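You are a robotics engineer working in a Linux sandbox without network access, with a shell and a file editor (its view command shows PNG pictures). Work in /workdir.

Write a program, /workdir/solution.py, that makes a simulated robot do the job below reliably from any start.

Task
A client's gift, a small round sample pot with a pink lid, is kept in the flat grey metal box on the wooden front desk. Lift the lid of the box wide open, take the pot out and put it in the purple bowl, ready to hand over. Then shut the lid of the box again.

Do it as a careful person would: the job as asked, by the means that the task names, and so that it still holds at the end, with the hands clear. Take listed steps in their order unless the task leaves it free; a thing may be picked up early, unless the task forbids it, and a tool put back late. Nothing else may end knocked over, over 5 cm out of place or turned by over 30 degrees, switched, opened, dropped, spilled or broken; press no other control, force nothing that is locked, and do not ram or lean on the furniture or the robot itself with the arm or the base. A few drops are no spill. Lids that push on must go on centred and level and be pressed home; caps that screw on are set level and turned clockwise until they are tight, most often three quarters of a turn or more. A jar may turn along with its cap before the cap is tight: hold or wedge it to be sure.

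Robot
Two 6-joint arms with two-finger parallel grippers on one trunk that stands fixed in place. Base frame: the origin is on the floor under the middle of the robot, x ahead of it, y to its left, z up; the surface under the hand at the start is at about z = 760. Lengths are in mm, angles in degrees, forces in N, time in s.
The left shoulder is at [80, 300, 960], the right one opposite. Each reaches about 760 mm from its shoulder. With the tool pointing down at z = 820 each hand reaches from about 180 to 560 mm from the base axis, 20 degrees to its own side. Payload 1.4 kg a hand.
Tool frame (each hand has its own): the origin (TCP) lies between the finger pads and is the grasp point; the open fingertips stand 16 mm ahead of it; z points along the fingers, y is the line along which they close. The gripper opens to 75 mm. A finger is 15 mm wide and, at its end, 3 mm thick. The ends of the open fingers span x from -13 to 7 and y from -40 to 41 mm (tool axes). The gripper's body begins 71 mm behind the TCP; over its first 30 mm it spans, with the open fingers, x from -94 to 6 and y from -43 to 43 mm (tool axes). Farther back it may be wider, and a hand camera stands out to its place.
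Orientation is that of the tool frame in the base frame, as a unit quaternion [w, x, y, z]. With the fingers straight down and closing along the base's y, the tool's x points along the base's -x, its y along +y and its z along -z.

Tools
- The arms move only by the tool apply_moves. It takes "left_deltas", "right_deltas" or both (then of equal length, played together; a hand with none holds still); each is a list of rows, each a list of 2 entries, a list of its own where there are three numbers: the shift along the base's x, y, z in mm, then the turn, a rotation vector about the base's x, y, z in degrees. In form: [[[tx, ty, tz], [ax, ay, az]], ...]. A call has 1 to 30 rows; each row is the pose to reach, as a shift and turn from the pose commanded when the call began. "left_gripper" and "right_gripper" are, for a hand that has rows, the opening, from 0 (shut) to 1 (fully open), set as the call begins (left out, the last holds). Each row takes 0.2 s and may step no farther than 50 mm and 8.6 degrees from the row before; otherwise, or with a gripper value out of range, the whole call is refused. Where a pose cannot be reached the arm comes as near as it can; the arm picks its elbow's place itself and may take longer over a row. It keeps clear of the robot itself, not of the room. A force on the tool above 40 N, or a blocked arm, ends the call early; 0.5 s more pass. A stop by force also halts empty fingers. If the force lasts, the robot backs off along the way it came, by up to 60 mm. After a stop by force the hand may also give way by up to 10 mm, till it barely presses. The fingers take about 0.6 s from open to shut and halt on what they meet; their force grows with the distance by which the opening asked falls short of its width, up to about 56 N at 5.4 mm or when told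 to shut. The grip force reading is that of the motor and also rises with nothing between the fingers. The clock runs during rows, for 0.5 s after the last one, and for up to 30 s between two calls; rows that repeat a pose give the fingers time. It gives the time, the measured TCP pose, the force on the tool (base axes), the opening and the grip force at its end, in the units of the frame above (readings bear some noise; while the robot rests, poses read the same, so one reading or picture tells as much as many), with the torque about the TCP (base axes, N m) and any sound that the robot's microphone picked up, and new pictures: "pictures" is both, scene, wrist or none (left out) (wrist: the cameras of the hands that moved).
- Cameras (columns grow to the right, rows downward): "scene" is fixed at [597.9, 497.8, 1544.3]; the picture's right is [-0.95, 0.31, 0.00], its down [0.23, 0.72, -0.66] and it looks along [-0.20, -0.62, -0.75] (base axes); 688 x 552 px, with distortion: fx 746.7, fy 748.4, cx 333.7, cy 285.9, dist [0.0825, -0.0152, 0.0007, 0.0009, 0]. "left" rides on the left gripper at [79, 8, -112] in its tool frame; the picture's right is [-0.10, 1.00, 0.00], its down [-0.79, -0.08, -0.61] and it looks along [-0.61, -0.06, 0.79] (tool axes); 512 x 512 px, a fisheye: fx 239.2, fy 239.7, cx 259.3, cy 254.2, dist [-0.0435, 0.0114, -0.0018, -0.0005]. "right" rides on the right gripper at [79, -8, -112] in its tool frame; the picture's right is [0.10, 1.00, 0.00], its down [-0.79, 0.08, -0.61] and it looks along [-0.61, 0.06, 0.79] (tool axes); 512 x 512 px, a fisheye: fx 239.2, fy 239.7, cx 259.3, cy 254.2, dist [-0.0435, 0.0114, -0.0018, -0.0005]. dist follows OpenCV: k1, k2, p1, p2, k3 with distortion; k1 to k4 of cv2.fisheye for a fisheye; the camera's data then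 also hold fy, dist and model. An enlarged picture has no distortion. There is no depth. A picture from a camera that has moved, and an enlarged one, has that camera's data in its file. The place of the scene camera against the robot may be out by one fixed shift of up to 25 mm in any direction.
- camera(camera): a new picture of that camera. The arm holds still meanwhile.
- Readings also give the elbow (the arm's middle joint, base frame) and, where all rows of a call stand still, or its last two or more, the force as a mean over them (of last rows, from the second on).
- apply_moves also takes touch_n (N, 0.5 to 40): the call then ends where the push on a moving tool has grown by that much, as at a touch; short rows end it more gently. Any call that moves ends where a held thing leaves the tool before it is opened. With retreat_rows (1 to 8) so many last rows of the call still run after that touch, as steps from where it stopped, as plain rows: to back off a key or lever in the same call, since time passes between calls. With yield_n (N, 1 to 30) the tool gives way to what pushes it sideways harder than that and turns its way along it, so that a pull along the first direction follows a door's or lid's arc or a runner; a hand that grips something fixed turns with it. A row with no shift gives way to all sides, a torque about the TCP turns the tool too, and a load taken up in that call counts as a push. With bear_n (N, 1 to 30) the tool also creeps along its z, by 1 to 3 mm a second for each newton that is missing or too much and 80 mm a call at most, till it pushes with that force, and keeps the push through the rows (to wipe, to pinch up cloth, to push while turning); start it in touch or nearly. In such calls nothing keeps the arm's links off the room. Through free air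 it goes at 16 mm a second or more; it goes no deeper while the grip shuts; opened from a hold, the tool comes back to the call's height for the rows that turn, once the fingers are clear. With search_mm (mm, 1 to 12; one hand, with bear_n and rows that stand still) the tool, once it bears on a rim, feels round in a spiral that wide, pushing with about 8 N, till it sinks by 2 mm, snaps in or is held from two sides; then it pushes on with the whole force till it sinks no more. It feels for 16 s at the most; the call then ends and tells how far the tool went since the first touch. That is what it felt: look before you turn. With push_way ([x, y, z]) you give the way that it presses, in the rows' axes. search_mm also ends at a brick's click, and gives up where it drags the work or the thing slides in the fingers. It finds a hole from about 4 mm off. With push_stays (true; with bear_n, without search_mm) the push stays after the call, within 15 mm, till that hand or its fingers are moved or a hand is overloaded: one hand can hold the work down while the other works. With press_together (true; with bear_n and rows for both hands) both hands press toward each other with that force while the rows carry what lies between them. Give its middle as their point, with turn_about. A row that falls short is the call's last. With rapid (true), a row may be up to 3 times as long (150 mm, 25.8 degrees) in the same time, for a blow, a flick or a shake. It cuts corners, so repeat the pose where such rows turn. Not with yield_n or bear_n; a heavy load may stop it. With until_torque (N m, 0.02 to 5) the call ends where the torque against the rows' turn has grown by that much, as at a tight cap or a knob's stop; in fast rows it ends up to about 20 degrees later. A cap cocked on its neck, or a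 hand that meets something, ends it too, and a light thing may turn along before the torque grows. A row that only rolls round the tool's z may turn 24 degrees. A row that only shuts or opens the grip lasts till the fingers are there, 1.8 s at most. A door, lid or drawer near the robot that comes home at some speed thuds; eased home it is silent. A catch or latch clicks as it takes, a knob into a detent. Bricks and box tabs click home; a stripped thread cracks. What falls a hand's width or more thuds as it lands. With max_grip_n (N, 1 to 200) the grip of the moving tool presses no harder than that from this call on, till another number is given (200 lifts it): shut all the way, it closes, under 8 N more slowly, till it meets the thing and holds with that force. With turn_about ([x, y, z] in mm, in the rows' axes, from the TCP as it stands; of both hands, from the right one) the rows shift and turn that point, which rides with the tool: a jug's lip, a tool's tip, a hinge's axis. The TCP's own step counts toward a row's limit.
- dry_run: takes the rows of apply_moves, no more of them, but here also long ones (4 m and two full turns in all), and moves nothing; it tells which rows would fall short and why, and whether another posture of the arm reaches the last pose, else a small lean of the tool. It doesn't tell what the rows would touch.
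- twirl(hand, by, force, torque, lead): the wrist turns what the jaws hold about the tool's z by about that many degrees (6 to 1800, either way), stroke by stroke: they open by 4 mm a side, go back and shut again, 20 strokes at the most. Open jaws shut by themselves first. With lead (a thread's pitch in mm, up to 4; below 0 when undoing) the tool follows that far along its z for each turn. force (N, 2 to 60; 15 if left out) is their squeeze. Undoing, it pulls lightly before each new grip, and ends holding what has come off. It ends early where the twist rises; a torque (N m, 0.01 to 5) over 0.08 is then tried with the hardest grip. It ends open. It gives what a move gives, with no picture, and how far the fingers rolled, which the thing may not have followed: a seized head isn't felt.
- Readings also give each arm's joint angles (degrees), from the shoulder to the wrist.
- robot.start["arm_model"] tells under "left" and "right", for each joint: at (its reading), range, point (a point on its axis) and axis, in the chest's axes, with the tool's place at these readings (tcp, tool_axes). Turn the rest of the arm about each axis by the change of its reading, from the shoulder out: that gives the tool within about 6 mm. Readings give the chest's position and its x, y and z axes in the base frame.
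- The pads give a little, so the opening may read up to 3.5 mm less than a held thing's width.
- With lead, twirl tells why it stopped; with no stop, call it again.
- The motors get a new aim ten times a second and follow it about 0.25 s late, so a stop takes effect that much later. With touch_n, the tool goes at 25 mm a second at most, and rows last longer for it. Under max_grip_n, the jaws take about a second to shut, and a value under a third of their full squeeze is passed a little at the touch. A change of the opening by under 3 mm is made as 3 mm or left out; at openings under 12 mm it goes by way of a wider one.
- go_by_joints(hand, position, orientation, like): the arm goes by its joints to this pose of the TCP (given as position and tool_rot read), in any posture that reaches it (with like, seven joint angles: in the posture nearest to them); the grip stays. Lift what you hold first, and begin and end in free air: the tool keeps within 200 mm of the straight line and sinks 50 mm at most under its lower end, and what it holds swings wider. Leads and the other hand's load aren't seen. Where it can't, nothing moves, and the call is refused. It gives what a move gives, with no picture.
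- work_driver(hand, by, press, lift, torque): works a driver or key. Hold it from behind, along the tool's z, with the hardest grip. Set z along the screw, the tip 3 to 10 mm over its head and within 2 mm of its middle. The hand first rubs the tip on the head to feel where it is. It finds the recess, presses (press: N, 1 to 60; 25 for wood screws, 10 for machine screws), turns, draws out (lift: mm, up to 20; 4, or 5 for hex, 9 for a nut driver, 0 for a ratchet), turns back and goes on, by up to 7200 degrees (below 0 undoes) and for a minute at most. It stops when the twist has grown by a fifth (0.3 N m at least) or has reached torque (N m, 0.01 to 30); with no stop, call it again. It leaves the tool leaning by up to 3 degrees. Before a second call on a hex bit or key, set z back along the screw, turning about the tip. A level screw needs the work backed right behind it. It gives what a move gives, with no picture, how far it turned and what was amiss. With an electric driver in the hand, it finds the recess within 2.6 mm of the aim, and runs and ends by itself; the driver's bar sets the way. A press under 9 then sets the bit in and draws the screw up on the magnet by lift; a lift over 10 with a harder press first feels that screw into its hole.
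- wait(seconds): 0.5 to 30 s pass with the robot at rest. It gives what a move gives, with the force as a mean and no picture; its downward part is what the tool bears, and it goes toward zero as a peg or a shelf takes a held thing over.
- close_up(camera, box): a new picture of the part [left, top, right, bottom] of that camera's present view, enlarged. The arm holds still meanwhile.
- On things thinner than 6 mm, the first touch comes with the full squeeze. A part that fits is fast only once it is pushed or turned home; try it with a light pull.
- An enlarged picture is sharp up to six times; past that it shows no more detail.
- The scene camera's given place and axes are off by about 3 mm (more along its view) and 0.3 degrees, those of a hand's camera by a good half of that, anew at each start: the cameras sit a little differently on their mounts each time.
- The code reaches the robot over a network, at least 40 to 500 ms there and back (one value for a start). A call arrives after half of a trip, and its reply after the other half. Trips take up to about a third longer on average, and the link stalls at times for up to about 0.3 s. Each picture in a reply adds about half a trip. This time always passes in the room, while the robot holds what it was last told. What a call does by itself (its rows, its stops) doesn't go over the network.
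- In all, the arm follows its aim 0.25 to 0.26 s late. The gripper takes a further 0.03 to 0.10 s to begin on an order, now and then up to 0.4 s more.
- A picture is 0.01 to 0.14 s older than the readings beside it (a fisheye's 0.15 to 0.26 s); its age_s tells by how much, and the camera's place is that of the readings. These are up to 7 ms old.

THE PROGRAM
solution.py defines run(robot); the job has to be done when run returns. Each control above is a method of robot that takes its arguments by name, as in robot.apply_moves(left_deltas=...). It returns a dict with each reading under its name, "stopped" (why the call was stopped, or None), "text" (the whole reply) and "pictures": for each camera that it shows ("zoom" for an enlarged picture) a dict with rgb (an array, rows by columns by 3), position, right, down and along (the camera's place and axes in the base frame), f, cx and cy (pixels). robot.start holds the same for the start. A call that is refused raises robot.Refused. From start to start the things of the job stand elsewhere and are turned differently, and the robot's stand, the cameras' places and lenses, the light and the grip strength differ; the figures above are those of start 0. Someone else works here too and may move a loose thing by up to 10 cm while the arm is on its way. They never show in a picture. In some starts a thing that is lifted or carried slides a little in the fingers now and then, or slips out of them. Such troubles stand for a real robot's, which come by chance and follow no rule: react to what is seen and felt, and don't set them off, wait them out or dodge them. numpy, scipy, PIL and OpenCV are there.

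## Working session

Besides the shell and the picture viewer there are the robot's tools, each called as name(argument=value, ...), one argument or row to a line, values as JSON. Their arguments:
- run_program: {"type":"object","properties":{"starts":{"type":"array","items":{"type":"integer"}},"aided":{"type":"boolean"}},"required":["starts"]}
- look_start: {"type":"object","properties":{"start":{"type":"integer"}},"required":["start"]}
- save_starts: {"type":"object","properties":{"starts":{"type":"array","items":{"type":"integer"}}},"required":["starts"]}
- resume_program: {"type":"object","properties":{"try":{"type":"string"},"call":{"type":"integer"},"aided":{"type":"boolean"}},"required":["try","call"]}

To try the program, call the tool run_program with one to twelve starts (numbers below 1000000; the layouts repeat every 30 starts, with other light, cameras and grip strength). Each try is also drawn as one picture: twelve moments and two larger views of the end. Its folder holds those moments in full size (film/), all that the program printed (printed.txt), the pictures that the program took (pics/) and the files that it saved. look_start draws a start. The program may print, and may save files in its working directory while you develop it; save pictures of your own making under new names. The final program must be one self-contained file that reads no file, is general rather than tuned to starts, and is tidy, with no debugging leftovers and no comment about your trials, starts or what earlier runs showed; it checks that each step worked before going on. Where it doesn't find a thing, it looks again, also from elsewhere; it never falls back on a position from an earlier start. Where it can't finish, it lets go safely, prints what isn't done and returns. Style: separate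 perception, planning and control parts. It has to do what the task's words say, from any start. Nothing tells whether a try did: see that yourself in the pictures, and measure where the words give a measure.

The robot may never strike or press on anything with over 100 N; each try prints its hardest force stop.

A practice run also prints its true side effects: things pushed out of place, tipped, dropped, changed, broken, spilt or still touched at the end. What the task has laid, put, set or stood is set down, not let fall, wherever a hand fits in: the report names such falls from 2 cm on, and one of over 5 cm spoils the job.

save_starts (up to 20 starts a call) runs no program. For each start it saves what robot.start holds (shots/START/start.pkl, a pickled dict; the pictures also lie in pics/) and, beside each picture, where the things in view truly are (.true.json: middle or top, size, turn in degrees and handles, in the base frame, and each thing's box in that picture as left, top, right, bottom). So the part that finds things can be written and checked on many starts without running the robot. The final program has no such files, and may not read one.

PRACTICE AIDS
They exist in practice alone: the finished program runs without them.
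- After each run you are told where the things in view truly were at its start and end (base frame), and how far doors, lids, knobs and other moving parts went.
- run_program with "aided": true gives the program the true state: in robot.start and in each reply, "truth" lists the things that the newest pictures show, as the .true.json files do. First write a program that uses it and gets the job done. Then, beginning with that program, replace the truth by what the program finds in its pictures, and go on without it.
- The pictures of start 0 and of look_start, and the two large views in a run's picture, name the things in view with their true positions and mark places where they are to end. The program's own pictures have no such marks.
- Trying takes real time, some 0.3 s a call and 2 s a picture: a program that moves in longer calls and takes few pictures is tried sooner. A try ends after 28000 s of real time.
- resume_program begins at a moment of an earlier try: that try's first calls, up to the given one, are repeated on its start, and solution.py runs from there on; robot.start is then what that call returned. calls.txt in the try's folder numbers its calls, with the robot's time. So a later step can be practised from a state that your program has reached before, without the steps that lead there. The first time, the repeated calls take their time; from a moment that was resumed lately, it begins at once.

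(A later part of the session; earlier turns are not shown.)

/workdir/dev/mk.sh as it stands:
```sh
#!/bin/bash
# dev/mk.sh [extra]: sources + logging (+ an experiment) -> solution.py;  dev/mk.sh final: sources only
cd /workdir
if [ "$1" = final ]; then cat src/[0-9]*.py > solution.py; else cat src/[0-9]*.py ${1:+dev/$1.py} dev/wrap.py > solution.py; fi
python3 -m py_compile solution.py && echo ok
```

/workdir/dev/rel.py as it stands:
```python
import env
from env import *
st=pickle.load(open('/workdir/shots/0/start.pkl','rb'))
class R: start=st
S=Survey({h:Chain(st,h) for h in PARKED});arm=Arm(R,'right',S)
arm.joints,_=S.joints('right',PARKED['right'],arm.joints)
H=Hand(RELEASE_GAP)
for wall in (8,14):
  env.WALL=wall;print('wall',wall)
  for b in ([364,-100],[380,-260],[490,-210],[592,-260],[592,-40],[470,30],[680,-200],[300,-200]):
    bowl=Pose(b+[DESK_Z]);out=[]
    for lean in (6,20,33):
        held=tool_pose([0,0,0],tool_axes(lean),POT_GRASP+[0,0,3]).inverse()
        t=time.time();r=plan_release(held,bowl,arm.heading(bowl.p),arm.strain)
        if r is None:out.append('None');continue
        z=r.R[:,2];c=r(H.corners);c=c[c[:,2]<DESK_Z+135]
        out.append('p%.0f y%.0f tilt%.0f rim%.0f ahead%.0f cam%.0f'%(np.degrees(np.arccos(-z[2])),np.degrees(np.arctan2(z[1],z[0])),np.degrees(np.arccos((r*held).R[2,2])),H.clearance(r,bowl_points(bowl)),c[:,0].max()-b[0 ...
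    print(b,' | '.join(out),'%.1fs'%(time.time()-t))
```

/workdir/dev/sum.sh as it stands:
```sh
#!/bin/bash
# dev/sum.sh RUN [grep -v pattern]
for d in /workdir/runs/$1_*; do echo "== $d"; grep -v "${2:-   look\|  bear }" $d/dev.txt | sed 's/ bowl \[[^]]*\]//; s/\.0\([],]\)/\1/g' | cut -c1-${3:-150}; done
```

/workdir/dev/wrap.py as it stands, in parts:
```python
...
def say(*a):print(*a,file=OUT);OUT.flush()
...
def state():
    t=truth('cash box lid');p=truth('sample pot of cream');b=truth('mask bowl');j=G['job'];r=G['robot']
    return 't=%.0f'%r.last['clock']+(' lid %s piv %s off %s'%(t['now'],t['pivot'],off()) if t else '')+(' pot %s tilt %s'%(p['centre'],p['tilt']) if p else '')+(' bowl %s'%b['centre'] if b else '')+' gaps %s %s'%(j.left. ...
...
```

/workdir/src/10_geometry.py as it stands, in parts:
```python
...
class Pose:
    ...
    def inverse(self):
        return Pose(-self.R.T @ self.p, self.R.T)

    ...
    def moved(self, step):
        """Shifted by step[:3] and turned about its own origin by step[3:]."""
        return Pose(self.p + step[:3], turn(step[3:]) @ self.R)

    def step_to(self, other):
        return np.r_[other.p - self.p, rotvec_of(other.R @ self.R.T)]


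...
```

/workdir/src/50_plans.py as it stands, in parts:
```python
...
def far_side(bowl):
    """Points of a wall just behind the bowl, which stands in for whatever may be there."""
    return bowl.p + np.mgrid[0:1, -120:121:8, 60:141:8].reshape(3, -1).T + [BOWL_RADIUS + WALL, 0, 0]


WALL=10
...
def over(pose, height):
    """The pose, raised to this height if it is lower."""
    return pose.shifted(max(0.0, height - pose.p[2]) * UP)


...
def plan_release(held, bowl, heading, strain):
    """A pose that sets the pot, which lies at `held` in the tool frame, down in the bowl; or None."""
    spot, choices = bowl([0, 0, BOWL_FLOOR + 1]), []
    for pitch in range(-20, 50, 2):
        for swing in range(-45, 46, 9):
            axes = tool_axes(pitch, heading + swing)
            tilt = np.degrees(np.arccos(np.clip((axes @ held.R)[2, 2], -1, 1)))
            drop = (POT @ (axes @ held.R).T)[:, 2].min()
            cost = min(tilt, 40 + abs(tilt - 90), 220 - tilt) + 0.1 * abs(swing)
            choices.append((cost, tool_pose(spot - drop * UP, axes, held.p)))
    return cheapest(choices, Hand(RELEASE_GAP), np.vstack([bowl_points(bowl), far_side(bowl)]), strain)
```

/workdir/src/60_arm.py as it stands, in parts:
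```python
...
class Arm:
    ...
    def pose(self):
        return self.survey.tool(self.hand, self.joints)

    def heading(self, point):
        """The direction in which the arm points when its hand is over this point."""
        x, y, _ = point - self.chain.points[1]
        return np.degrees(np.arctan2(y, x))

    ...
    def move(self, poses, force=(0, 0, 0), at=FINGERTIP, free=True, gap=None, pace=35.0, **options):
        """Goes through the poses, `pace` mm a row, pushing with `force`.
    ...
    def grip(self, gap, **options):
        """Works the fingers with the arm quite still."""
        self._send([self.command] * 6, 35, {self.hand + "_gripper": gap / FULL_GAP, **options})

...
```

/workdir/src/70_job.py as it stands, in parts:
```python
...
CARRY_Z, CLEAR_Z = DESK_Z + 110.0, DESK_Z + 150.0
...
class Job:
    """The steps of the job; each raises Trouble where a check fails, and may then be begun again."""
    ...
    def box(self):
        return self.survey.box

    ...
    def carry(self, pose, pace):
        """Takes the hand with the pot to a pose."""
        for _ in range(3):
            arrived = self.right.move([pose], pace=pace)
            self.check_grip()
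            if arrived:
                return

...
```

```bash
cd /workdir && sed -i 's/for swing in range(-45, 46, 9):/for swing in range(-45, 19, 9):/' src/50_plans.py && sed -i 's/for wall in (8,14)/for wall in (18,22,500)/' dev/rel.py && cd dev && python3 rel.py
```

```text
wall 18
[364, -100] p22 y-1 tilt16 rim5 ahead63 cam89 | p22 y8 tilt2 rim4 ahead68 cam85 | p30 y35 tilt3 rim1 ahead65 cam66 0.1s
[380, -260] p22 y-1 tilt16 rim6 ahead63 cam89 | p24 y-1 tilt4 rim4 ahead60 cam81 | p26 y8 tilt7 rim3 ahead61 cam77 0.1s
[490, -210] p26 y3 tilt20 rim4 ahead58 cam79 | p24 y3 tilt4 rim4 ahead61 cam81 | p26 y3 tilt7 rim3 ahead58 cam77 0.1s
[592, -260] p26 y4 tilt20 rim5 ahead59 cam79 | p24 y4 tilt4 rim4 ahead62 cam81 | p26 y4 tilt7 rim4 ahead59 cam77 0.1s
[592, -40] p28 y18 tilt22 rim4 ahead63 cam75 | p28 y27 tilt8 rim2 ahead67 cam72 | p28 y27 tilt5 rim2 ahead67 cam71 0.1s
[470, 30] p26 y4 tilt20 rim5 ahead58 cam79 | p24 y4 tilt4 rim4 ahead62 cam81 | p28 y40 tilt5 rim2 ahead69 cam71 0.1s
[680, -200] p34 y9 tilt28 rim2 ahead47 cam60 | p34 y9 tilt14 rim0 ahead47 cam58 | None 0.5s
[300, -200] p24 y6 tilt18 rim5 ahead63 cam84 | p24 y-3 tilt4 rim4 ahead61 cam81 | p28 y24 tilt5 rim2 ahead66 cam71 0.1s
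wall 22
[364, -100] p22 y-1 tilt16 rim5 ahead63 cam89 | p20 y-1 tilt0 rim5 ahead66 cam90 | p26 y35 tilt7 rim3 ahead71 cam77 0.1s
[380, -260] p24 y-1 tilt18 rim5 ahead60 cam84 | p20 y-1 tilt0 rim5 ahead66 cam90 | p22 y-1 tilt11 rim5 ahead63 cam87 0.1s
[490, -210] p22 y3 tilt16 rim6 ahead65 cam89 | p20 y3 tilt0 rim5 ahead68 cam90 | p26 y3 tilt7 rim3 ahead58 cam77 0.1s
[592, -260] p22 y4 tilt16 rim6 ahead65 cam89 | p20 y4 tilt0 rim6 ahead69 cam90 | p26 y4 tilt7 rim4 ahead59 cam77 0.1s
[592, -40] p28 y18 tilt22 rim4 ahead63 cam75 | p28 y18 tilt8 rim2 ahead63 cam72 | p28 y27 tilt5 rim2 ahead67 cam71 0.1s
[470, 30] p22 y4 tilt16 rim6 ahead65 cam89 | p20 y4 tilt0 rim6 ahead69 cam90 | p26 y49 tilt7 rim3 ahead70 cam77 0.1s
[680, -200] p34 y9 tilt28 rim2 ahead47 cam60 | p34 y9 tilt14 rim0 ahead47 cam58 | None 0.7s
[300, -200] p22 y-3 tilt16 rim6 ahead64 cam89 | p20 y-3 tilt0 rim5 ahead67 cam90 | p26 y24 tilt7 rim3 ahead69 cam77 0.1s
wall 500
[364, -100] p14 y35 tilt8 rim7 ahead88 cam105 | p16 y44 tilt4 rim7 ahead83 cam100 | p18 y35 tilt15 rim7 ahead82 cam98 0.1s
[380, -260] p14 y8 tilt8 rim7 ahead80 cam105 | p16 y17 tilt4 rim7 ahead82 cam100 | p18 y8 tilt15 rim7 ahead74 cam98 0.1s
[490, -210] p14 y12 tilt8 rim7 ahead83 cam105 | p16 y3 tilt4 rim7 ahead74 cam100 | p18 y12 tilt15 rim7 ahead77 cam98 0.1s
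[592, -260] p16 y4 tilt10 rim7 ahead75 cam101 | p20 y4 tilt0 rim6 ahead69 cam90 | p20 y4 tilt13 rim7 ahead69 cam93 0.1s
[592, -40] p28 y27 tilt22 rim4 ahead67 cam75 | p28 y27 tilt8 rim2 ahead67 cam72 | p28 y27 tilt5 rim2 ahead67 cam71 0.6s
[470, 30] p16 y40 tilt10 rim7 ahead84 cam101 | p18 y40 tilt2 rim6 ahead82 cam95 | p18 y40 tilt15 rim7 ahead82 cam98 0.1s
[680, -200] p34 y9 tilt28 rim2 ahead47 cam60 | p34 y9 tilt14 rim0 ahead47 cam58 | None 1.8s
[300, -200] p14 y24 tilt8 rim7 ahead87 cam105 | p16 y24 tilt4 rim7 ahead84 cam100 | p18 y24 tilt15 rim7 ahead81 cam98 0.1s
```

```bash
cd /workdir && python3 - <<'E'
p='src/50_plans.py';s=open(p).read()
s=s.replace('WALL=10\n','').replace('BOWL_RADIUS + WALL','BOWL_RADIUS + 20')
open(p,'w').write(s)
E
dev/mk.sh e23
```

```text
ok
```

resume_program(
  try="043_start99",
  call=135,
  aided=true,
)

```text
start 99: the program ran to its end; ended at 373 s after 149 calls; force stops 0; side effects: none; picture: runs/045_start99/film.png
truly, at the start (base frame, mm): cash box lid middle [478.0, 121.0, 836.0], turned to -0.0 degrees (shut 0.0, open 105.0); mask bowl middle [490.0, -210.0, 788.0], turned -16.0 degrees; tube of hand cream middle [470.0, 350.0, 825.0], turned -100.0 degrees; gift card middle [370.0, -310.0, 760.0], turned -100.0 degrees; body tape measure middle [366.0, 350.0, 768.0], turned -180.0 degrees; receipt printer feed button middle [599.0, -325.0, 891.0], slid to -0.0 (shut 0.0, open 2.0); cash box middle [480.0, 121.0, 786.0], turned -90.0 degrees; card reader middle [484.0, 88.0, 804.0], turned 180.0 degrees; dust cloth middle [412.0, 548.0, 763.0], its own corners [[322.0, 660.0, 763.0], [299.0, 464.0, 764.0], [496.0, 440.0, 764.0], [519.0, 636.0, 764.0]], 100% lying open; receipt printer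 middle [670.0, -280.0, 824.0], turned -90.0 degrees; receipt printer paper lid middle [695.0, -280.0, 879.0], turned to -0.0 degrees (shut 0.0, open 95.0); aroma diffuser power switch middle [575.0, -546.0, 786.0], turned to -7.0 degrees (shut -7.0, open 7.0); aroma diffuser lid middle [653.0, -520.0, 879.0], turned to -0.0 degrees (shut 0.0, open 100.0); tissue box middle [720.0, 320.0, 796.0], turned -88.0 degrees; aroma diffuser middle [646.0, -520.0, 815.0], turned -90.0 degrees; jar of sugar scrub middle [697.0, 186.0, 1185.0], turned -78.0 degrees
truly, at the end (base frame, mm): cash box lid middle [478.0, 123.0, 836.0], turned to -0.0 degrees (shut 0.0, open 105.0); sample pot of cream middle [493.0, -211.0, 779.0], turned -169.0 degrees; mask bowl middle [492.0, -209.0, 788.0], turned -17.0 degrees; tube of hand cream middle [470.0, 350.0, 825.0], turned -100.0 degrees; body tape measure middle [366.0, 350.0, 768.0], turned -180.0 degrees; gift card middle [370.0, -310.0, 760.0], turned -100.0 degrees; receipt printer feed button middle [599.0, -325.0, 891.0], slid to -0.0 (shut 0.0, open 2.0); cash box middle [480.0, 123.0, 786.0], turned -90.0 degrees; dust cloth middle [412.0, 548.0, 763.0], its own corners [[322.0, 660.0, 763.0], [299.0, 464.0, 764.0], [496.0, 440.0, 764.0], [519.0, 636.0, 764.0]], 100% lying open; receipt printer paper lid middle [695.0, -280.0, 879.0], turned to -0.0 degrees (shut 0.0, open 95.0); receipt printer middle [670.0, -280.0, 824.0], turned -90.0 degrees; jar of night cream middle [696.0, 348.0, 1185.0], turned -75.0 degrees; jar of sugar scrub middle [698.0, 267.0, 1185.0], turned -74.0 degrees; aroma diffuser lid middle [653.0, -520.0, 879.0], turned to -0.0 degrees (shut 0.0, open 100.0); lid of the jar of night cream middle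 [696.0, 348.0, 1208.0], turned -75.0 degrees; jar of night cream middle [697.0, 428.0, 1185.0], turned -83.0 degrees
truly, parts that move: cash box lid turns from 0 (shut) to 105 (open) degrees: -0 at the start, -0 to 105 on the way, -0 at the end; receipt printer feed button slides from 0 (shut) to 2 (open) mm: -0 at the start, -0 to -0 on the way, -0 at the end; receipt printer paper lid turns from 0 (shut) to 95 (open) degrees: -0 at the start, -0 to -0 on the way, -0 at the end; aroma diffuser power switch turns from -7 (shut) to 7 (open) degrees: -7 at the start, -7 to -7 on the way, -7 at the end; aroma diffuser lid turns from 0 (shut) to 100 (open) degrees: -0 at the start, -0 to -0 on the way, -0 at the end; card reader enter key slides from 0 (shut) to 2 (open) mm: -0 at the start, -0 to -0 on the way, -0 at the end; card reader cancel key slides from 0 (shut) to 2 (open) mm: -0 at the start, -0 to -0 on the way, -0 at the end; card reader five key slides from 0 (shut) to 2 (open) mm: -0 at the start, -0 to -0 on the way, -0 at the end
```

```bash
cd /workdir && dev/sum.sh 045 '  bear \|  look' 170 | grep -v "fit_pot None" | head -70
```

```text
== /workdir/runs/045_start99
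start keys ['arm_model', 'chest axes', 'chest position', 'clock', 'left_elbow', 'left_finger_gap', 'left_gripper_force', 'left_joint angles', 'left_position', 'left_tool_
  14 find_box t=195 lid 105.0 piv [566, 122, 814] off [-11.8   1.4  -0.2] pot [523, -20, 775] tilt 88 gaps 74.8 75.0
  18 find_box t=200 lid 105.0 piv [566, 122, 814] off [-11.9   1.7  -0.2] pot [523, -20, 775] tilt 88 gaps 74.8 75.0
  46 pot_in_box t=238 lid 105.0 piv [566, 122, 814] off [-9.9  2.8 -0. ] pot [523, -20, 775] tilt 88 gaps 74.8 75.0
  50   fit_pot [ 5.7 -2.2  1.7] [ 7.1  7.1 -0. ] share 0.38 cpu 1.3
  50 pot_on_desk t=241 lid 105.0 piv [566, 122, 814] off [-9.9  2.8 -0. ] pot [523, -20, 775] tilt 88 gaps 74.8 75.0
  55   fit_bowl [4.8 3.1 0.3] [-0.1  0.  10. ] share 0.33 cpu 0.8
  61   follow_pot [2.9 0.5 1.3] [ 6.9  7.3 -0.3] share 0.91 cpu 0.4
  66   follow_pot [4.7 1.3 1.9] [ 6.9  7.3 -0.3] share 0.80 cpu 0.4
  71   grip 0 elbow 41 axes z [-2.2  7.4 -6.4] tip-pot [3.3 0.6 1.5]
  73 pick t=276 lid 105.0 piv [566, 122, 814] off [-6.9  4.9 -0. ] pot [529, -37, 807] tilt 90 gaps 74.8 18.6
  77   fit_bowl [ 3.1 -2.6  0. ] [ 0.1  0.1 10. ] share 0.29 cpu 0.8
  80   nudge [ -5.  26. -19.   6.  -3.  -1.] [-3. 26. -9.  1. -1.  1.] [ -0.9  -1.9 -15. ]
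  81   nudge [ -3.  -1. -10.   5.  -2.  -1.] [ -6.   1. -17.   8.  -5.  -2.] [ 8.7 -1.   7.1]
  82   nudge [ 3. -1.  7. -2.  4.  0.] [ 1. -0.  1. -2.  3.  0.] [ 0.   0.  -0.1]
  83   nudge [ 2. -1.  5. -1.  1. -0.] [ 2.  0.  2.  1.  1. -0.] [-2.2  0.5 -1.6]
  84   nudge [ 0. 21.  0.  0.  0.  0.] [-3. 21.  1.  1. -3. -3.] [ -6.4  -2.8 -16.4]
  85   nudge [0. 8. 0. 0. 0. 0.] [ 2.  6.  2. -5.  1.  2.] [-1.6  1.1 -4.7]
  86   nudge [0. 4. 0. 0. 0. 0.] [ 1.  2.  0.  1.  1. -1.] [-1.  -0.  -1.4]
  87   nudge [0. 4. 0. 0. 0. 0.] [-1.  3. -1.  6.  0.  0.] [-2.1 -1.3 -2.4]
  88   nudge [0. 1. 0. 0. 0. 0.] [ 0. -0.  1. -2.  0. -0.] [0.3 0.1 0. ]
  89   nudge [0. 1. 0. 0. 0. 0.] [-0.  1. -0. -2. -1. -1.] [ 0.5  0.4 -0.1]
  90   nudge [0. 1. 0. 0. 0. 0.] [ 0.  0. -0.  0.  0.  0.] [-0.   0.3 -0. ]
  91   nudge [0. 1. 0. 0. 0. 0.] [-0. -0.  1. -2. -0. -0.] [ 0.1 -0.2 -0.1]
  92   nudge [0. 1. 0. 0. 0. 0.] [0. 0. 0. 0. 0. 0.] [0. 0. 0.]
  93   nudge [0. 1. 0. 0. 0. 0.] [ 1.  0. -0. -2.  0.  0.] [0.5 0.6 0. ]
  93   grip 43.0 elbow 116 axes z [ 5.5  1.3 -8.3] tip-pot [2.3 0.2 7.3]
  95   nudge [ -0. -46.  -0.  -0.  -0.  -0.] [  1. -22.   1.   6.   0.  -1.] [ 3.5  1.4 14.9]
  96 set_down t=303 lid 105.0 piv [566, 122, 814] off [-6.9  4.9 -0. ] pot [493, -211, 779] tilt 88 gaps 74.8 42.5
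  96 place t=303 lid 105.0 piv [566, 122, 814] off [-6.9  4.9 -0. ] pot [493, -211, 779] tilt 88 gaps 74.8 42.5
  99   fit_bowl [ 3.6 -0.3  2.5] [ 0.  0. 10.] share 0.38 cpu 0.7
 103   fit_bowl [ 3.7 -2.5  1.3] [ 0.  0. 10.] share 0.40 cpu 0.7
 104   fit_pot [ 5.7  0.1 -0.9] [-2.2  9.7 -0.5] share 0.50 cpu 1.1
 104 pot_is_in_bowl t=310 lid 105.0 piv [566, 122, 814] off [-6.9  4.9 -0. ] pot [493, -211, 779] tilt 88 gaps 74.8 74.5
 108 find_box t=317 lid 105.0 piv [566, 122, 814] off [-7.7  5.6  0.1] pot [493, -211, 779] tilt 88 gaps 74.8 74.5
 123 swing t=340 lid 57.6 piv [566, 122, 814] off [-7.1  5.8 -0. ] pot [493, -211, 779] tilt 88 gaps 16.9 74.5
 130 swing t=347 lid 9.6 piv [566, 122, 814] off [-7.1  5.8 -0. ] pot [493, -211, 779] tilt 88 gaps 40.0 74.5
 130 swing_shut t=347 lid 9.6 piv [566, 122, 814] off [-7.1  5.8 -0. ] pot [493, -211, 779] tilt 88 gaps 40.0 74.5
   HEARD 135 click
 138 lay_lid_down t=355 lid -0.0 piv [566, 122, 814] off [-8.1  5.8  0.1] pot [493, -211, 779] tilt 88 gaps 39.9 74.5
 145 press_lid t=368 lid -0.0 piv [566, 122, 814] off [-8.1  5.8  0.1] pot [493, -211, 779] tilt 88 gaps 0.0 74.5
 149 shut_lid t=373 lid -0.0 piv [566, 122, 814] off [-7.5  5.7  0.2] pot [493, -211, 779] tilt 88 gaps 75.0 74.5
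```

```bash
cd /workdir && cat > dev/e24.py <<'E'


# ---- practice only: let the pot go once during the carry, to exercise the recovery ----
_place0=Job.place
DROPPED=[]
LO,HI=0.3,0.7
def place(self):
    if not DROPPED:
        DROPPED.append(1);arm=self.right
        share=np.random.default_rng(int(np.asarray(G['robot'].start['pictures']['left']['rgb']).sum())).uniform(LO,HI)
        self.carry(over(arm.pose,CARRY_Z),pace=15)
        rel=over(plan_release(self.held,self.bowl,arm.heading(self.bowl.p),arm.strain),CARRY_Z)
        self.carry(arm.pose.moved(share*arm.pose.step_to(rel)),pace=25)
        at=self.box.inverse()(arm.pose.p)
        arm.move([arm.pose.moved(.3*arm.pose.step_to(rel))],pace=20,gap=45);arm.grip(45);arm.grip(0);say('DROP %.2f'%share,at,state())
    _place0(self)
Job.place=place
E
dev/mk.sh e24
```

```text
ok
```

run_program(
  starts=[102,103,104,105,106,107,108,109,110,111],
  aided=true,
)

```text
start 102: the program ran to its end; ended at 731 s after 472 calls; force stops 0; side effects: none; picture: runs/046_start102/film.png
truly, at the start (base frame, mm): cash box lid middle [528.0, 121.0, 836.0], turned to -0.0 degrees (shut 0.0, open 105.0); mask bowl middle [462.0, -107.0, 788.0], turned -95.0 degrees; gift card middle [420.0, -310.0, 760.0], turned -100.0 degrees; body tape measure middle [416.0, 350.0, 768.0], turned -180.0 degrees; tube of hand cream middle [520.0, 350.0, 825.0], turned -100.0 degrees; cash box middle [530.0, 121.0, 786.0], turned -90.0 degrees; receipt printer feed button middle [649.0, -325.0, 891.0], slid to -0.0 (shut 0.0, open 2.0); card reader middle [534.0, 88.0, 804.0], turned 180.0 degrees; dust cloth middle [462.0, 548.0, 763.0], its own corners [[372.0, 660.0, 763.0], [349.0, 464.0, 764.0],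 [546.0, 440.0, 764.0], [569.0, 636.0, 764.0]], 100% lying open; front desk right top drawer middle [490.0, -450.0, 621.0], slid to 0.0 (shut 0.0, open 343.0); receipt printer middle [720.0, -280.0, 824.0], turned -90.0 degrees; aroma diffuser power switch middle [625.0, -546.0, 786.0], turned to -7.0 degrees (shut -7.0, open 7.0); receipt printer paper lid middle [745.0, -280.0, 879.0], turned to -0.0 degrees (shut 0.0, open 95.0); aroma diffuser lid middle [703.0, -520.0, 879.0], turned to -0.0 degrees (shut 0.0, open 100.0); aroma diffuser middle [696.0, -520.0, 815.0], turned -90.0 degrees; tissue box middle [770.0, 320.0, 796.0], turned -88.0 degrees
truly, at the end (base frame, mm): cash box lid middle [528.0, 126.0, 836.0], turned to -0.0 degrees (shut 0.0, open 105.0); sample pot of cream middle [429.0, -86.0, 769.0], turned 170.0 degrees; mask bowl middle [423.0, -158.0, 788.0], turned -94.0 degrees; tube of hand cream middle [520.0, 350.0, 825.0], turned -100.0 degrees; body tape measure middle [416.0, 350.0, 768.0], turned -180.0 degrees; gift card middle [420.0, -310.0, 760.0], turned -100.0 degrees; dust cloth middle [462.0, 548.0, 763.0], its own corners [[372.0, 660.0, 763.0], [349.0, 464.0, 764.0], [546.0, 440.0, 764.0], [569.0, 636.0, 764.0]], 100% lying open; cash box middle [530.0, 126.0, 786.0], turned -91.0 degrees; receipt printer paper lid middle [745.0, -280.0, 879.0], turned to -0.0 degrees (shut 0.0, open 95.0); receipt printer middle [720.0, -280.0, 824.0], turned -90.0 degrees; jar of night cream middle [746.0, 348.0, 1185.0], turned -75.0 degrees; aroma diffuser power switch middle [625.0, -546.0, 786.0], turned to -7.0 degrees (shut -7.0, open 7.0); aroma diffuser lid middle [703.0, -520.0, 879.0], turned to -0.0 degrees (shut 0.0, open 100.0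); tube of foot balm middle [733.0, -339.0, 1225.0], turned -85.0 degrees; jar of sugar scrub middle [748.0, 267.0, 1185.0], turned -74.0 degrees; tube of sun cream middle [732.0, -206.0, 1225.0], turned -92.0 degrees
truly, parts that move: cash box lid turns from 0 (shut) to 105 (open) degrees: -0 at the start, -0 to 105 on the way, -0 at the end; receipt printer feed button slides from 0 (shut) to 2 (open) mm: -0 at the start, -0 to -0 on the way, -0 at the end; front desk right top drawer slides from 0 (shut) to 343 (open) mm: 0 at the start, 0 to 0 on the way, 0 at the end; aroma diffuser power switch turns from -7 (shut) to 7 (open) degrees: -7 at the start, -7 to -7 on the way, -7 at the end; receipt printer paper lid turns from 0 (shut) to 95 (open) degrees: -0 at the start, -0 to -0 on the way, -0 at the end; aroma diffuser lid turns from 0 (shut) to 100 (open) degrees: -0 at the start, -0 to -0 on the way, -0 at the end; front desk left top drawer slides from 0 (shut) to 343 (open) mm: 0 at the start, 0 to 0 on the way, 0 at the end; card reader enter key slides from 0 (shut) to 2 (open) mm: -0 at the start, -0 to -0 on the way, -0 at the end
Trouble: the pot slipped out of the fingers
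Trouble: the pot isn't where it was
Trouble: the pot doesn't show under the fingers
Trouble: the pot doesn't show under the fingers
Trouble: the pot isn't where it was
Trouble: the pot isn't where it was
Not done: the pot isn't in the bowl.

start 103: the program ran to its end; ended at 496 s after 335 calls; force stops 0; side effects: none; picture: runs/046_start103/film.png
truly, at the start (base frame, mm): cash box lid middle [478.0, 171.0, 836.0], turned to -0.0 degrees (shut 0.0, open 105.0); mask bowl middle [382.0, -56.0, 788.0], turned -114.0 degrees; gift card middle [370.0, -260.0, 760.0], turned -100.0 degrees; tube of hand cream middle [470.0, 400.0, 825.0], turned -100.0 degrees; body tape measure middle [366.0, 400.0, 768.0], turned -180.0 degrees; cash box middle [480.0, 171.0, 786.0], turned -90.0 degrees; receipt printer feed button middle [599.0, -275.0, 891.0], slid to -0.0 (shut 0.0, open 2.0); card reader middle [484.0, 138.0, 804.0], turned 180.0 degrees; aroma diffuser power switch middle [575.0, -496.0, 786.0], turned to -7.0 degrees (shut -7.0, open 7.0); front desk right top drawer middle [440.0, -400.0, 621.0], slid to 0.0 (shut 0.0, open 343.0); receipt printer middle [670.0, -230.0, 824.0], turned -90.0 degrees; receipt printer paper lid middle [695.0, -230.0, 879.0], turned to -0.0 degrees (shut 0.0, open 95.0); aroma diffuser lid middle [653.0, -470.0, 879.0], turned to -0.0 degrees (shut 0.0, open 100.0); aroma diffuser middle [646.0, -470.0, 815.0], turned -90.0 degrees; dust cloth middle [412.0, 598.0, 763.0], its own corners [[322.0, 710.0, 763.0], [299.0, 514.0, 764.0], [496.0, 490.0, 764.0], [519.0, 686.0, 764.0]], 100% lying open; tissue box middle [720.0, 370.0, 796.0], turned -88.0 degrees
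truly, at the end (base frame, mm): cash box lid middle [478.0, 174.0, 836.0], turned to -0.0 degrees (shut 0.0, open 105.0); sample pot of cream middle [420.0, 78.0, 779.0], turned 109.0 degrees; mask bowl middle [382.0, -56.0, 788.0], turned -114.0 degrees; tube of hand cream middle [470.0, 400.0, 825.0], turned -100.0 degrees; receipt printer feed button middle [599.0, -275.0, 891.0], slid to -0.0 (shut 0.0, open 2.0); gift card middle [370.0, -260.0, 760.0], turned -100.0 degrees; body tape measure middle [366.0, 400.0, 768.0], turned -180.0 degrees; cash box middle [481.0, 174.0, 786.0], turned -91.0 degrees; card reader middle [483.0, 142.0, 799.0], turned 178.0 degrees; aroma diffuser lid middle [653.0, -470.0, 879.0], turned to -0.0 degrees (shut 0.0, open 100.0); receipt printer paper lid middle [695.0, -230.0, 879.0], turned to -0.0 degrees (shut 0.0, open 95.0); aroma diffuser power switch middle [575.0, -496.0, 786.0], turned to -7.0 degrees (shut -7.0, open 7.0); receipt printer middle [670.0, -230.0, 824.0], turned -90.0 degrees; jar of sugar scrub middle [698.0, 317.0, 1185.0], turned -74.0 degrees; jar of night cream middle [696.0, 398.0, 1185.0], turned -75.0 degrees; dust cloth middle [412.0, 598.0, 763.0], its own corners [[322.0, 710.0, 763.0], [299.0, 514.0, 764.0], [496.0, 490.0, 764.0], [519.0, 686.0, 764.0]], 100% lying open
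truly, parts that move: cash box lid turns from 0 (shut) to 105 (open) degrees: -0 at the start, -0 to 105 on the way, -0 at the end; receipt printer feed button slides from 0 (shut) to 2 (open) mm: -0 at the start, -0 to -0 on the way, -0 at the end; aroma diffuser power switch turns from -7 (shut) to 7 (open) degrees: -7 at the start, -7 to -7 on the way, -7 at the end; front desk right top drawer slides from 0 (shut) to 343 (open) mm: 0 at the start, 0 to 0 on the way, 0 at the end; receipt printer paper lid turns from 0 (shut) to 95 (open) degrees: -0 at the start, -0 to -0 on the way, -0 at the end; aroma diffuser lid turns from 0 (shut) to 100 (open) degrees: -0 at the start, -0 to -0 on the way, -0 at the end; front desk left top drawer slides from 0 (shut) to 343 (open) mm: 0 at the start, 0 to 0 on the way, 0 at the end; card reader enter key slides from 0 (shut) to 2 (open) mm: -0 at the start, -0 to -0 on the way, -0 at the end
Trouble: the pot slipped out of the fingers
Trouble: the hand can't get at the pot
Trouble: the hand can't get at the pot
Trouble: the hand can't get at the pot
Trouble: the hand can't get at the pot
Trouble: the hand can't get at the pot
Not done: the pot isn't in the bowl.

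start 104: the program ran to its end; ended at 577 s after 373 calls; force stops 0; side effects: none; picture: runs/046_start104/film.png
truly, at the start (base frame, mm): cash box lid middle [528.0, 121.0, 836.0], turned to -0.0 degrees (shut 0.0, open 105.0); mask bowl middle [542.0, -114.0, 788.0], turned -61.0 degrees; gift card middle [420.0, -310.0, 760.0], turned -100.0 degrees; body tape measure middle [416.0, 350.0, 768.0], turned -180.0 degrees; tube of hand cream middle [520.0, 350.0, 825.0], turned -100.0 degrees; cash box middle [530.0, 121.0, 786.0], turned -90.0 degrees; receipt printer feed button middle [649.0, -325.0, 891.0], slid to -0.0 (shut 0.0, open 2.0); card reader middle [534.0, 88.0, 804.0], turned 180.0 degrees; dust cloth middle [462.0, 548.0, 763.0], its own corners [[372.0, 660.0, 763.0], [349.0, 464.0, 764.0], [546.0, 440.0, 764.0], [569.0, 636.0, 764.0]], 100% lying open; receipt printer middle [720.0, -280.0, 824.0], turned -90.0 degrees; front desk left top drawer middle [490.0, 490.0, 621.0], slid to 0.0 (shut 0.0, open 343.0); receipt printer paper lid middle [745.0, -280.0, 879.0], turned to -0.0 degrees (shut 0.0, open 95.0); aroma diffuser power switch middle [625.0, -546.0, 786.0], turned to -7.0 degrees (shut -7.0, open 7.0); aroma diffuser lid middle [703.0, -520.0, 879.0], turned to -0.0 degrees (shut 0.0, open 100.0); aroma diffuser middle [696.0, -520.0, 815.0], turned -90.0 degrees; tissue box middle [770.0, 320.0, 796.0], turned -88.0 degrees
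truly, at the end (base frame, mm): cash box lid middle [528.0, 125.0, 836.0], turned to -0.0 degrees (shut 0.0, open 105.0); sample pot of cream middle [472.0, 46.0, 779.0], turned 175.0 degrees; mask bowl middle [480.0, -86.0, 788.0], turned -61.0 degrees; tube of hand cream middle [520.0, 350.0, 825.0], turned -100.0 degrees; body tape measure middle [416.0, 350.0, 768.0], turned -180.0 degrees; gift card middle [420.0, -310.0, 760.0], turned -100.0 degrees; receipt printer feed button middle [649.0, -325.0, 891.0], slid to -0.0 (shut 0.0, open 2.0); dust cloth middle [462.0, 548.0, 763.0], its own corners [[372.0, 660.0, 763.0], [349.0, 464.0, 764.0], [546.0, 440.0, 764.0], [569.0, 636.0, 764.0]], 100% lying open; cash box middle [530.0, 125.0, 786.0], turned -91.0 degrees; card reader middle [533.0, 93.0, 799.0], turned 178.0 degrees; receipt printer paper lid middle [745.0, -280.0, 879.0], turned to -0.0 degrees (shut 0.0, open 95.0); receipt printer middle [720.0, -280.0, 824.0], turned -90.0 degrees; aroma diffuser power switch middle [625.0, -546.0, 786.0], turned to -7.0 degrees (shut -7.0, open 7.0); aroma diffuser lid middle [703.0, -520.0, 879.0], turned to -0.0 degrees (shut 0.0, open 100.0); jar of night cream middle [746.0, 348.0, 1185.0], turned -75.0 degrees; tube of foot balm middle [733.0, -339.0, 1225.0], turned -85.0 degrees
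truly, parts that move: cash box lid turns from 0 (shut) to 105 (open) degrees: -0 at the start, -0 to 105 on the way, -0 at the end; receipt printer feed button slides from 0 (shut) to 2 (open) mm: -0 at the start, -0 to -0 on the way, -0 at the end; front desk left top drawer slides from 0 (shut) to 343 (open) mm: 0 at the start, 0 to 0 on the way, 0 at the end; receipt printer paper lid turns from 0 (shut) to 95 (open) degrees: -0 at the start, -0 to -0 on the way, -0 at the end; aroma diffuser power switch turns from -7 (shut) to 7 (open) degrees: -7 at the start, -7 to -7 on the way, -7 at the end; aroma diffuser lid turns from 0 (shut) to 100 (open) degrees: -0 at the start, -0 to -0 on the way, -0 at the end; front desk right top drawer slides from 0 (shut) to 343 (open) mm: 0 at the start, 0 to 0 on the way, 0 at the end; card reader enter key slides from 0 (shut) to 2 (open) mm: -0 at the start, -0 to -0 on the way, -0 at the end
Trouble: the pot slipped out of the fingers
Trouble: the pot isn't where it was
Trouble: the pot isn't where it was
Trouble: the pot isn't where it was
Trouble: the pot isn't where it was
Trouble: the pot isn't where it was
Not done: the pot isn't in the bowl.

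start 105: the program ran to its end; ended at 357 s after 256 calls; force stops 0; side effects: none; picture: runs/046_start105/film.png
truly, at the start (base frame, mm): cash box lid middle [478.0, 121.0, 836.0], turned to -0.0 degrees (shut 0.0, open 105.0); mask bowl middle [434.0, -158.0, 788.0], turned 26.0 degrees; tube of hand cream middle [470.0, 350.0, 825.0], turned -100.0 degrees; gift card middle [370.0, -310.0, 760.0], turned -100.0 degrees; body tape measure middle [366.0, 350.0, 768.0], turned -180.0 degrees; receipt printer feed button middle [599.0, -325.0, 891.0], slid to -0.0 (shut 0.0, open 2.0); cash box middle [480.0, 121.0, 786.0], turned -90.0 degrees; card reader middle [484.0, 88.0, 804.0], turned 180.0 degrees; dust cloth middle [412.0, 548.0, 763.0], its own corners [[322.0, 660.0, 763.0], [299.0, 464.0, 764.0], [496.0, 440.0, 764.0], [519.0, 636.0, 764.0]], 100% lying open; receipt printer middle [670.0, -280.0, 824.0], turned -90.0 degrees; receipt printer paper lid middle [695.0, -280.0, 879.0], turned to -0.0 degrees (shut 0.0, open 95.0); aroma diffuser power switch middle [575.0, -546.0, 786.0], turned to -7.0 degrees (shut -7.0, open 7.0); aroma diffuser lid middle [653.0, -520.0, 879.0], turned to -0.0 degrees (shut 0.0, open 100.0); aroma diffuser middle [646.0, -520.0, 815.0], turned -90.0 degrees; tissue box middle [720.0, 320.0, 796.0], turned -88.0 degrees; aroma diffuser cord middle [787.0, -499.0, 787.0]
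truly, at the end (base frame, mm): cash box lid middle [478.0, 123.0, 836.0], turned to -0.0 degrees (shut 0.0, open 105.0); sample pot of cream middle [439.0, -156.0, 779.0], turned 94.0 degrees; mask bowl middle [434.0, -159.0, 788.0], turned 27.0 degrees; tube of hand cream middle [470.0, 350.0, 825.0], turned -100.0 degrees; body tape measure middle [366.0, 350.0, 768.0], turned -180.0 degrees; gift card middle [370.0, -310.0, 760.0], turned -100.0 degrees; receipt printer feed button middle [599.0, -325.0, 891.0], slid to -0.0 (shut 0.0, open 2.0); cash box middle [480.0, 123.0, 786.0], turned -90.0 degrees; dust cloth middle [412.0, 548.0, 763.0], its own corners [[322.0, 660.0, 763.0], [299.0, 464.0, 764.0], [496.0, 440.0, 764.0], [519.0, 636.0, 764.0]], 100% lying open; receipt printer paper lid middle [695.0, -280.0, 879.0], turned to -0.0 degrees (shut 0.0, open 95.0); receipt printer middle [670.0, -280.0, 824.0], turned -90.0 degrees; jar of night cream middle [696.0, 348.0, 1185.0], turned -75.0 degrees; jar of sugar scrub middle [698.0, 267.0, 1185.0], turned -74.0 degrees; aroma diffuser lid middle [653.0, -520.0, 879.0], turned to -0.0 degrees (shut 0.0, open 100.0); jar of night cream middle [697.0, 428.0, 1185.0], turned -83.0 degrees; tube of foot balm middle [683.0, -339.0, 1225.0], turned -85.0 degrees
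truly, parts that move: cash box lid turns from 0 (shut) to 105 (open) degrees: -0 at the start, -0 to 105 on the way, -0 at the end; receipt printer feed button slides from 0 (shut) to 2 (open) mm: -0 at the start, -0 to -0 on the way, -0 at the end; receipt printer paper lid turns from 0 (shut) to 95 (open) degrees: -0 at the start, -0 to -0 on the way, -0 at the end; aroma diffuser power switch turns from -7 (shut) to 7 (open) degrees: -7 at the start, -7 to -7 on the way, -7 at the end; aroma diffuser lid turns from 0 (shut) to 100 (open) degrees: -0 at the start, -0 to -0 on the way, -0 at the end; front desk right top drawer slides from 0 (shut) to 343 (open) mm: 0 at the start, 0 to 0 on the way, 0 at the end; front desk left top drawer slides from 0 (shut) to 343 (open) mm: 0 at the start, 0 to 0 on the way, 0 at the end; card reader five key slides from 0 (shut) to 2 (open) mm: -0 at the start, -0 to -0 on the way, -0 at the end
Trouble: the pot slipped out of the fingers

start 106: the program ran to its end; ended at 380 s after 261 calls; force stops 0; side effects: none; picture: runs/046_start106/film.png
truly, at the start (base frame, mm): cash box lid middle [478.0, 121.0, 836.0], turned to -0.0 degrees (shut 0.0, open 105.0); mask bowl middle [482.0, -84.0, 788.0], turned -82.0 degrees; tube of hand cream middle [470.0, 350.0, 825.0], turned -100.0 degrees; gift card middle [370.0, -310.0, 760.0], turned -100.0 degrees; body tape measure middle [366.0, 350.0, 768.0], turned -180.0 degrees; receipt printer feed button middle [599.0, -325.0, 891.0], slid to -0.0 (shut 0.0, open 2.0); cash box middle [480.0, 121.0, 786.0], turned -90.0 degrees; card reader middle [484.0, 88.0, 804.0], turned 180.0 degrees; dust cloth middle [412.0, 548.0, 763.0], its own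 corners [[322.0, 660.0, 763.0], [299.0, 464.0, 764.0], [496.0, 440.0, 764.0], [519.0, 636.0, 764.0]], 100% lying open; receipt printer middle [670.0, -280.0, 824.0], turned -90.0 degrees; receipt printer paper lid middle [695.0, -280.0, 879.0], turned to -0.0 degrees (shut 0.0, open 95.0); aroma diffuser power switch middle [575.0, -546.0, 786.0], turned to -7.0 degrees (shut -7.0, open 7.0); front desk left top drawer middle [440.0, 490.0, 621.0], slid to 0.0 (shut 0.0, open 343.0); aroma diffuser lid middle [653.0, -520.0, 879.0], turned to -0.0 degrees (shut 0.0, open 100.0); aroma diffuser middle [646.0, -520.0, 815.0], turned -90.0 degrees; tissue box middle [720.0, 320.0, 796.0], turned -88.0 degrees
truly, at the end (base frame, mm): cash box lid middle [478.0, 123.0, 836.0], turned to -0.0 degrees (shut 0.0, open 105.0); sample pot of cream middle [469.0, -156.0, 773.0], turned 105.0 degrees; mask bowl middle [480.0, -154.0, 788.0], turned -83.0 degrees; tube of hand cream middle [470.0, 350.0, 825.0], turned -100.0 degrees; gift card middle [370.0, -310.0, 760.0], turned -100.0 degrees; body tape measure middle [366.0, 350.0, 768.0], turned -180.0 degrees; receipt printer feed button middle [599.0, -325.0, 891.0], slid to -0.0 (shut 0.0, open 2.0); dust cloth middle [412.0, 548.0, 763.0], its own corners [[322.0, 660.0, 763.0], [299.0, 464.0, 764.0], [496.0, 440.0, 764.0], [519.0, 636.0, 764.0]], 100% lying open; cash box middle [481.0, 123.0, 786.0], turned -90.0 degrees; receipt printer paper lid middle [695.0, -280.0, 879.0], turned to -0.0 degrees (shut 0.0, open 95.0); receipt printer middle [670.0, -280.0, 824.0], turned -90.0 degrees; jar of night cream middle [696.0, 348.0, 1185.0], turned -75.0 degrees; aroma diffuser lid middle [653.0, -520.0, 879.0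], turned to -0.0 degrees (shut 0.0, open 100.0); tube of foot balm middle [683.0, -339.0, 1225.0], turned -85.0 degrees; jar of sugar scrub middle [698.0, 267.0, 1185.0], turned -74.0 degrees; aroma diffuser power switch middle [575.0, -546.0, 786.0], turned to -7.0 degrees (shut -7.0, open 7.0)
truly, parts that move: cash box lid turns from 0 (shut) to 105 (open) degrees: -0 at the start, -0 to 105 on the way, -0 at the end; receipt printer feed button slides from 0 (shut) to 2 (open) mm: -0 at the start, -0 to -0 on the way, -0 at the end; receipt printer paper lid turns from 0 (shut) to 95 (open) degrees: -0 at the start, -0 to -0 on the way, -0 at the end; aroma diffuser power switch turns from -7 (shut) to 7 (open) degrees: -7 at the start, -7 to -7 on the way, -7 at the end; front desk left top drawer slides from 0 (shut) to 343 (open) mm: 0 at the start, 0 to 0 on the way, 0 at the end; aroma diffuser lid turns from 0 (shut) to 100 (open) degrees: -0 at the start, -0 to -0 on the way, -0 at the end; front desk right top drawer slides from 0 (shut) to 343 (open) mm: 0 at the start, 0 to 0 on the way, 0 at the end; card reader enter key slides from 0 (shut) to 2 (open) mm: -0 at the start, -0 to -0 on the way, -0 at the end
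Trouble: the pot slipped out of the fingers

start 107: the program ran to its end; ended at 397 s after 238 calls; force stops 0; side effects: none; picture: runs/046_start107/film.png
truly, at the start (base frame, mm): cash box lid middle [478.0, 71.0, 836.0], turned to -0.0 degrees (shut 0.0, open 105.0); mask bowl middle [473.0, -229.0, 788.0], turned -100.0 degrees; tube of hand cream middle [470.0, 300.0, 825.0], turned -100.0 degrees; body tape measure middle [366.0, 300.0, 768.0], turned -180.0 degrees; gift card middle [370.0, -360.0, 760.0], turned -100.0 degrees; receipt printer feed button middle [599.0, -375.0, 891.0], slid to -0.0 (shut 0.0, open 2.0); dust cloth middle [412.0, 498.0, 763.0], its own corners [[322.0, 610.0, 763.0], [299.0, 414.0, 764.0], [496.0, 390.0, 764.0], [519.0, 586.0, 764.0]], 100% lying open; cash box middle [480.0, 71.0, 786.0], turned -90.0 degrees; receipt printer middle [670.0, -330.0, 824.0], turned -90.0 degrees; receipt printer paper lid middle [695.0, -330.0, 879.0], turned to -0.0 degrees (shut 0.0, open 95.0); card reader middle [484.0, 38.0, 804.0], turned 180.0 degrees; tissue box middle [720.0, 270.0, 796.0], turned -88.0 degrees; aroma diffuser power switch middle [575.0, -596.0, 786.0], turned to -7.0 degrees (shut -7.0, open 7.0); aroma diffuser lid middle [653.0, -570.0, 879.0], turned to -0.0 degrees (shut 0.0, open 100.0); aroma diffuser middle [646.0, -570.0, 815.0], turned -90.0 degrees; tube of sun cream middle [682.0, -256.0, 1225.0], turned -92.0 degrees
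truly, at the end (base frame, mm): cash box lid middle [478.0, 73.0, 836.0], turned to -0.0 degrees (shut 0.0, open 105.0); sample pot of cream middle [474.0, -228.0, 773.0], turned 123.0 degrees; mask bowl middle [473.0, -229.0, 788.0], turned -100.0 degrees; tube of hand cream middle [470.0, 300.0, 825.0], turned -100.0 degrees; body tape measure middle [366.0, 300.0, 768.0], turned -180.0 degrees; gift card middle [370.0, -360.0, 760.0], turned -100.0 degrees; receipt printer feed button middle [599.0, -375.0, 891.0], slid to -0.0 (shut 0.0, open 2.0); dust cloth middle [412.0, 498.0, 763.0], its own corners [[322.0, 610.0, 763.0], [299.0, 414.0, 764.0], [496.0, 390.0, 764.0], [519.0, 586.0, 764.0]], 100% lying open; receipt printer paper lid middle [695.0, -330.0, 879.0], turned to -0.0 degrees (shut 0.0, open 95.0); receipt printer middle [670.0, -330.0, 824.0], turned -90.0 degrees; cash box middle [480.0, 73.0, 786.0], turned -90.0 degrees; jar of night cream middle [696.0, 298.0, 1185.0], turned -75.0 degrees; jar of night cream middle [697.0, 378.0, 1185.0], turned -83.0 degrees; tube of sun cream middle [682.0, -256.0, 1225.0], turned -92.0 degrees; tube of foot balm middle [683.0, -389.0, 1225.0], turned -85.0 degrees; lid of the jar of night cream middle [696.0, 298.0, 1208.0], turned -75.0 degrees
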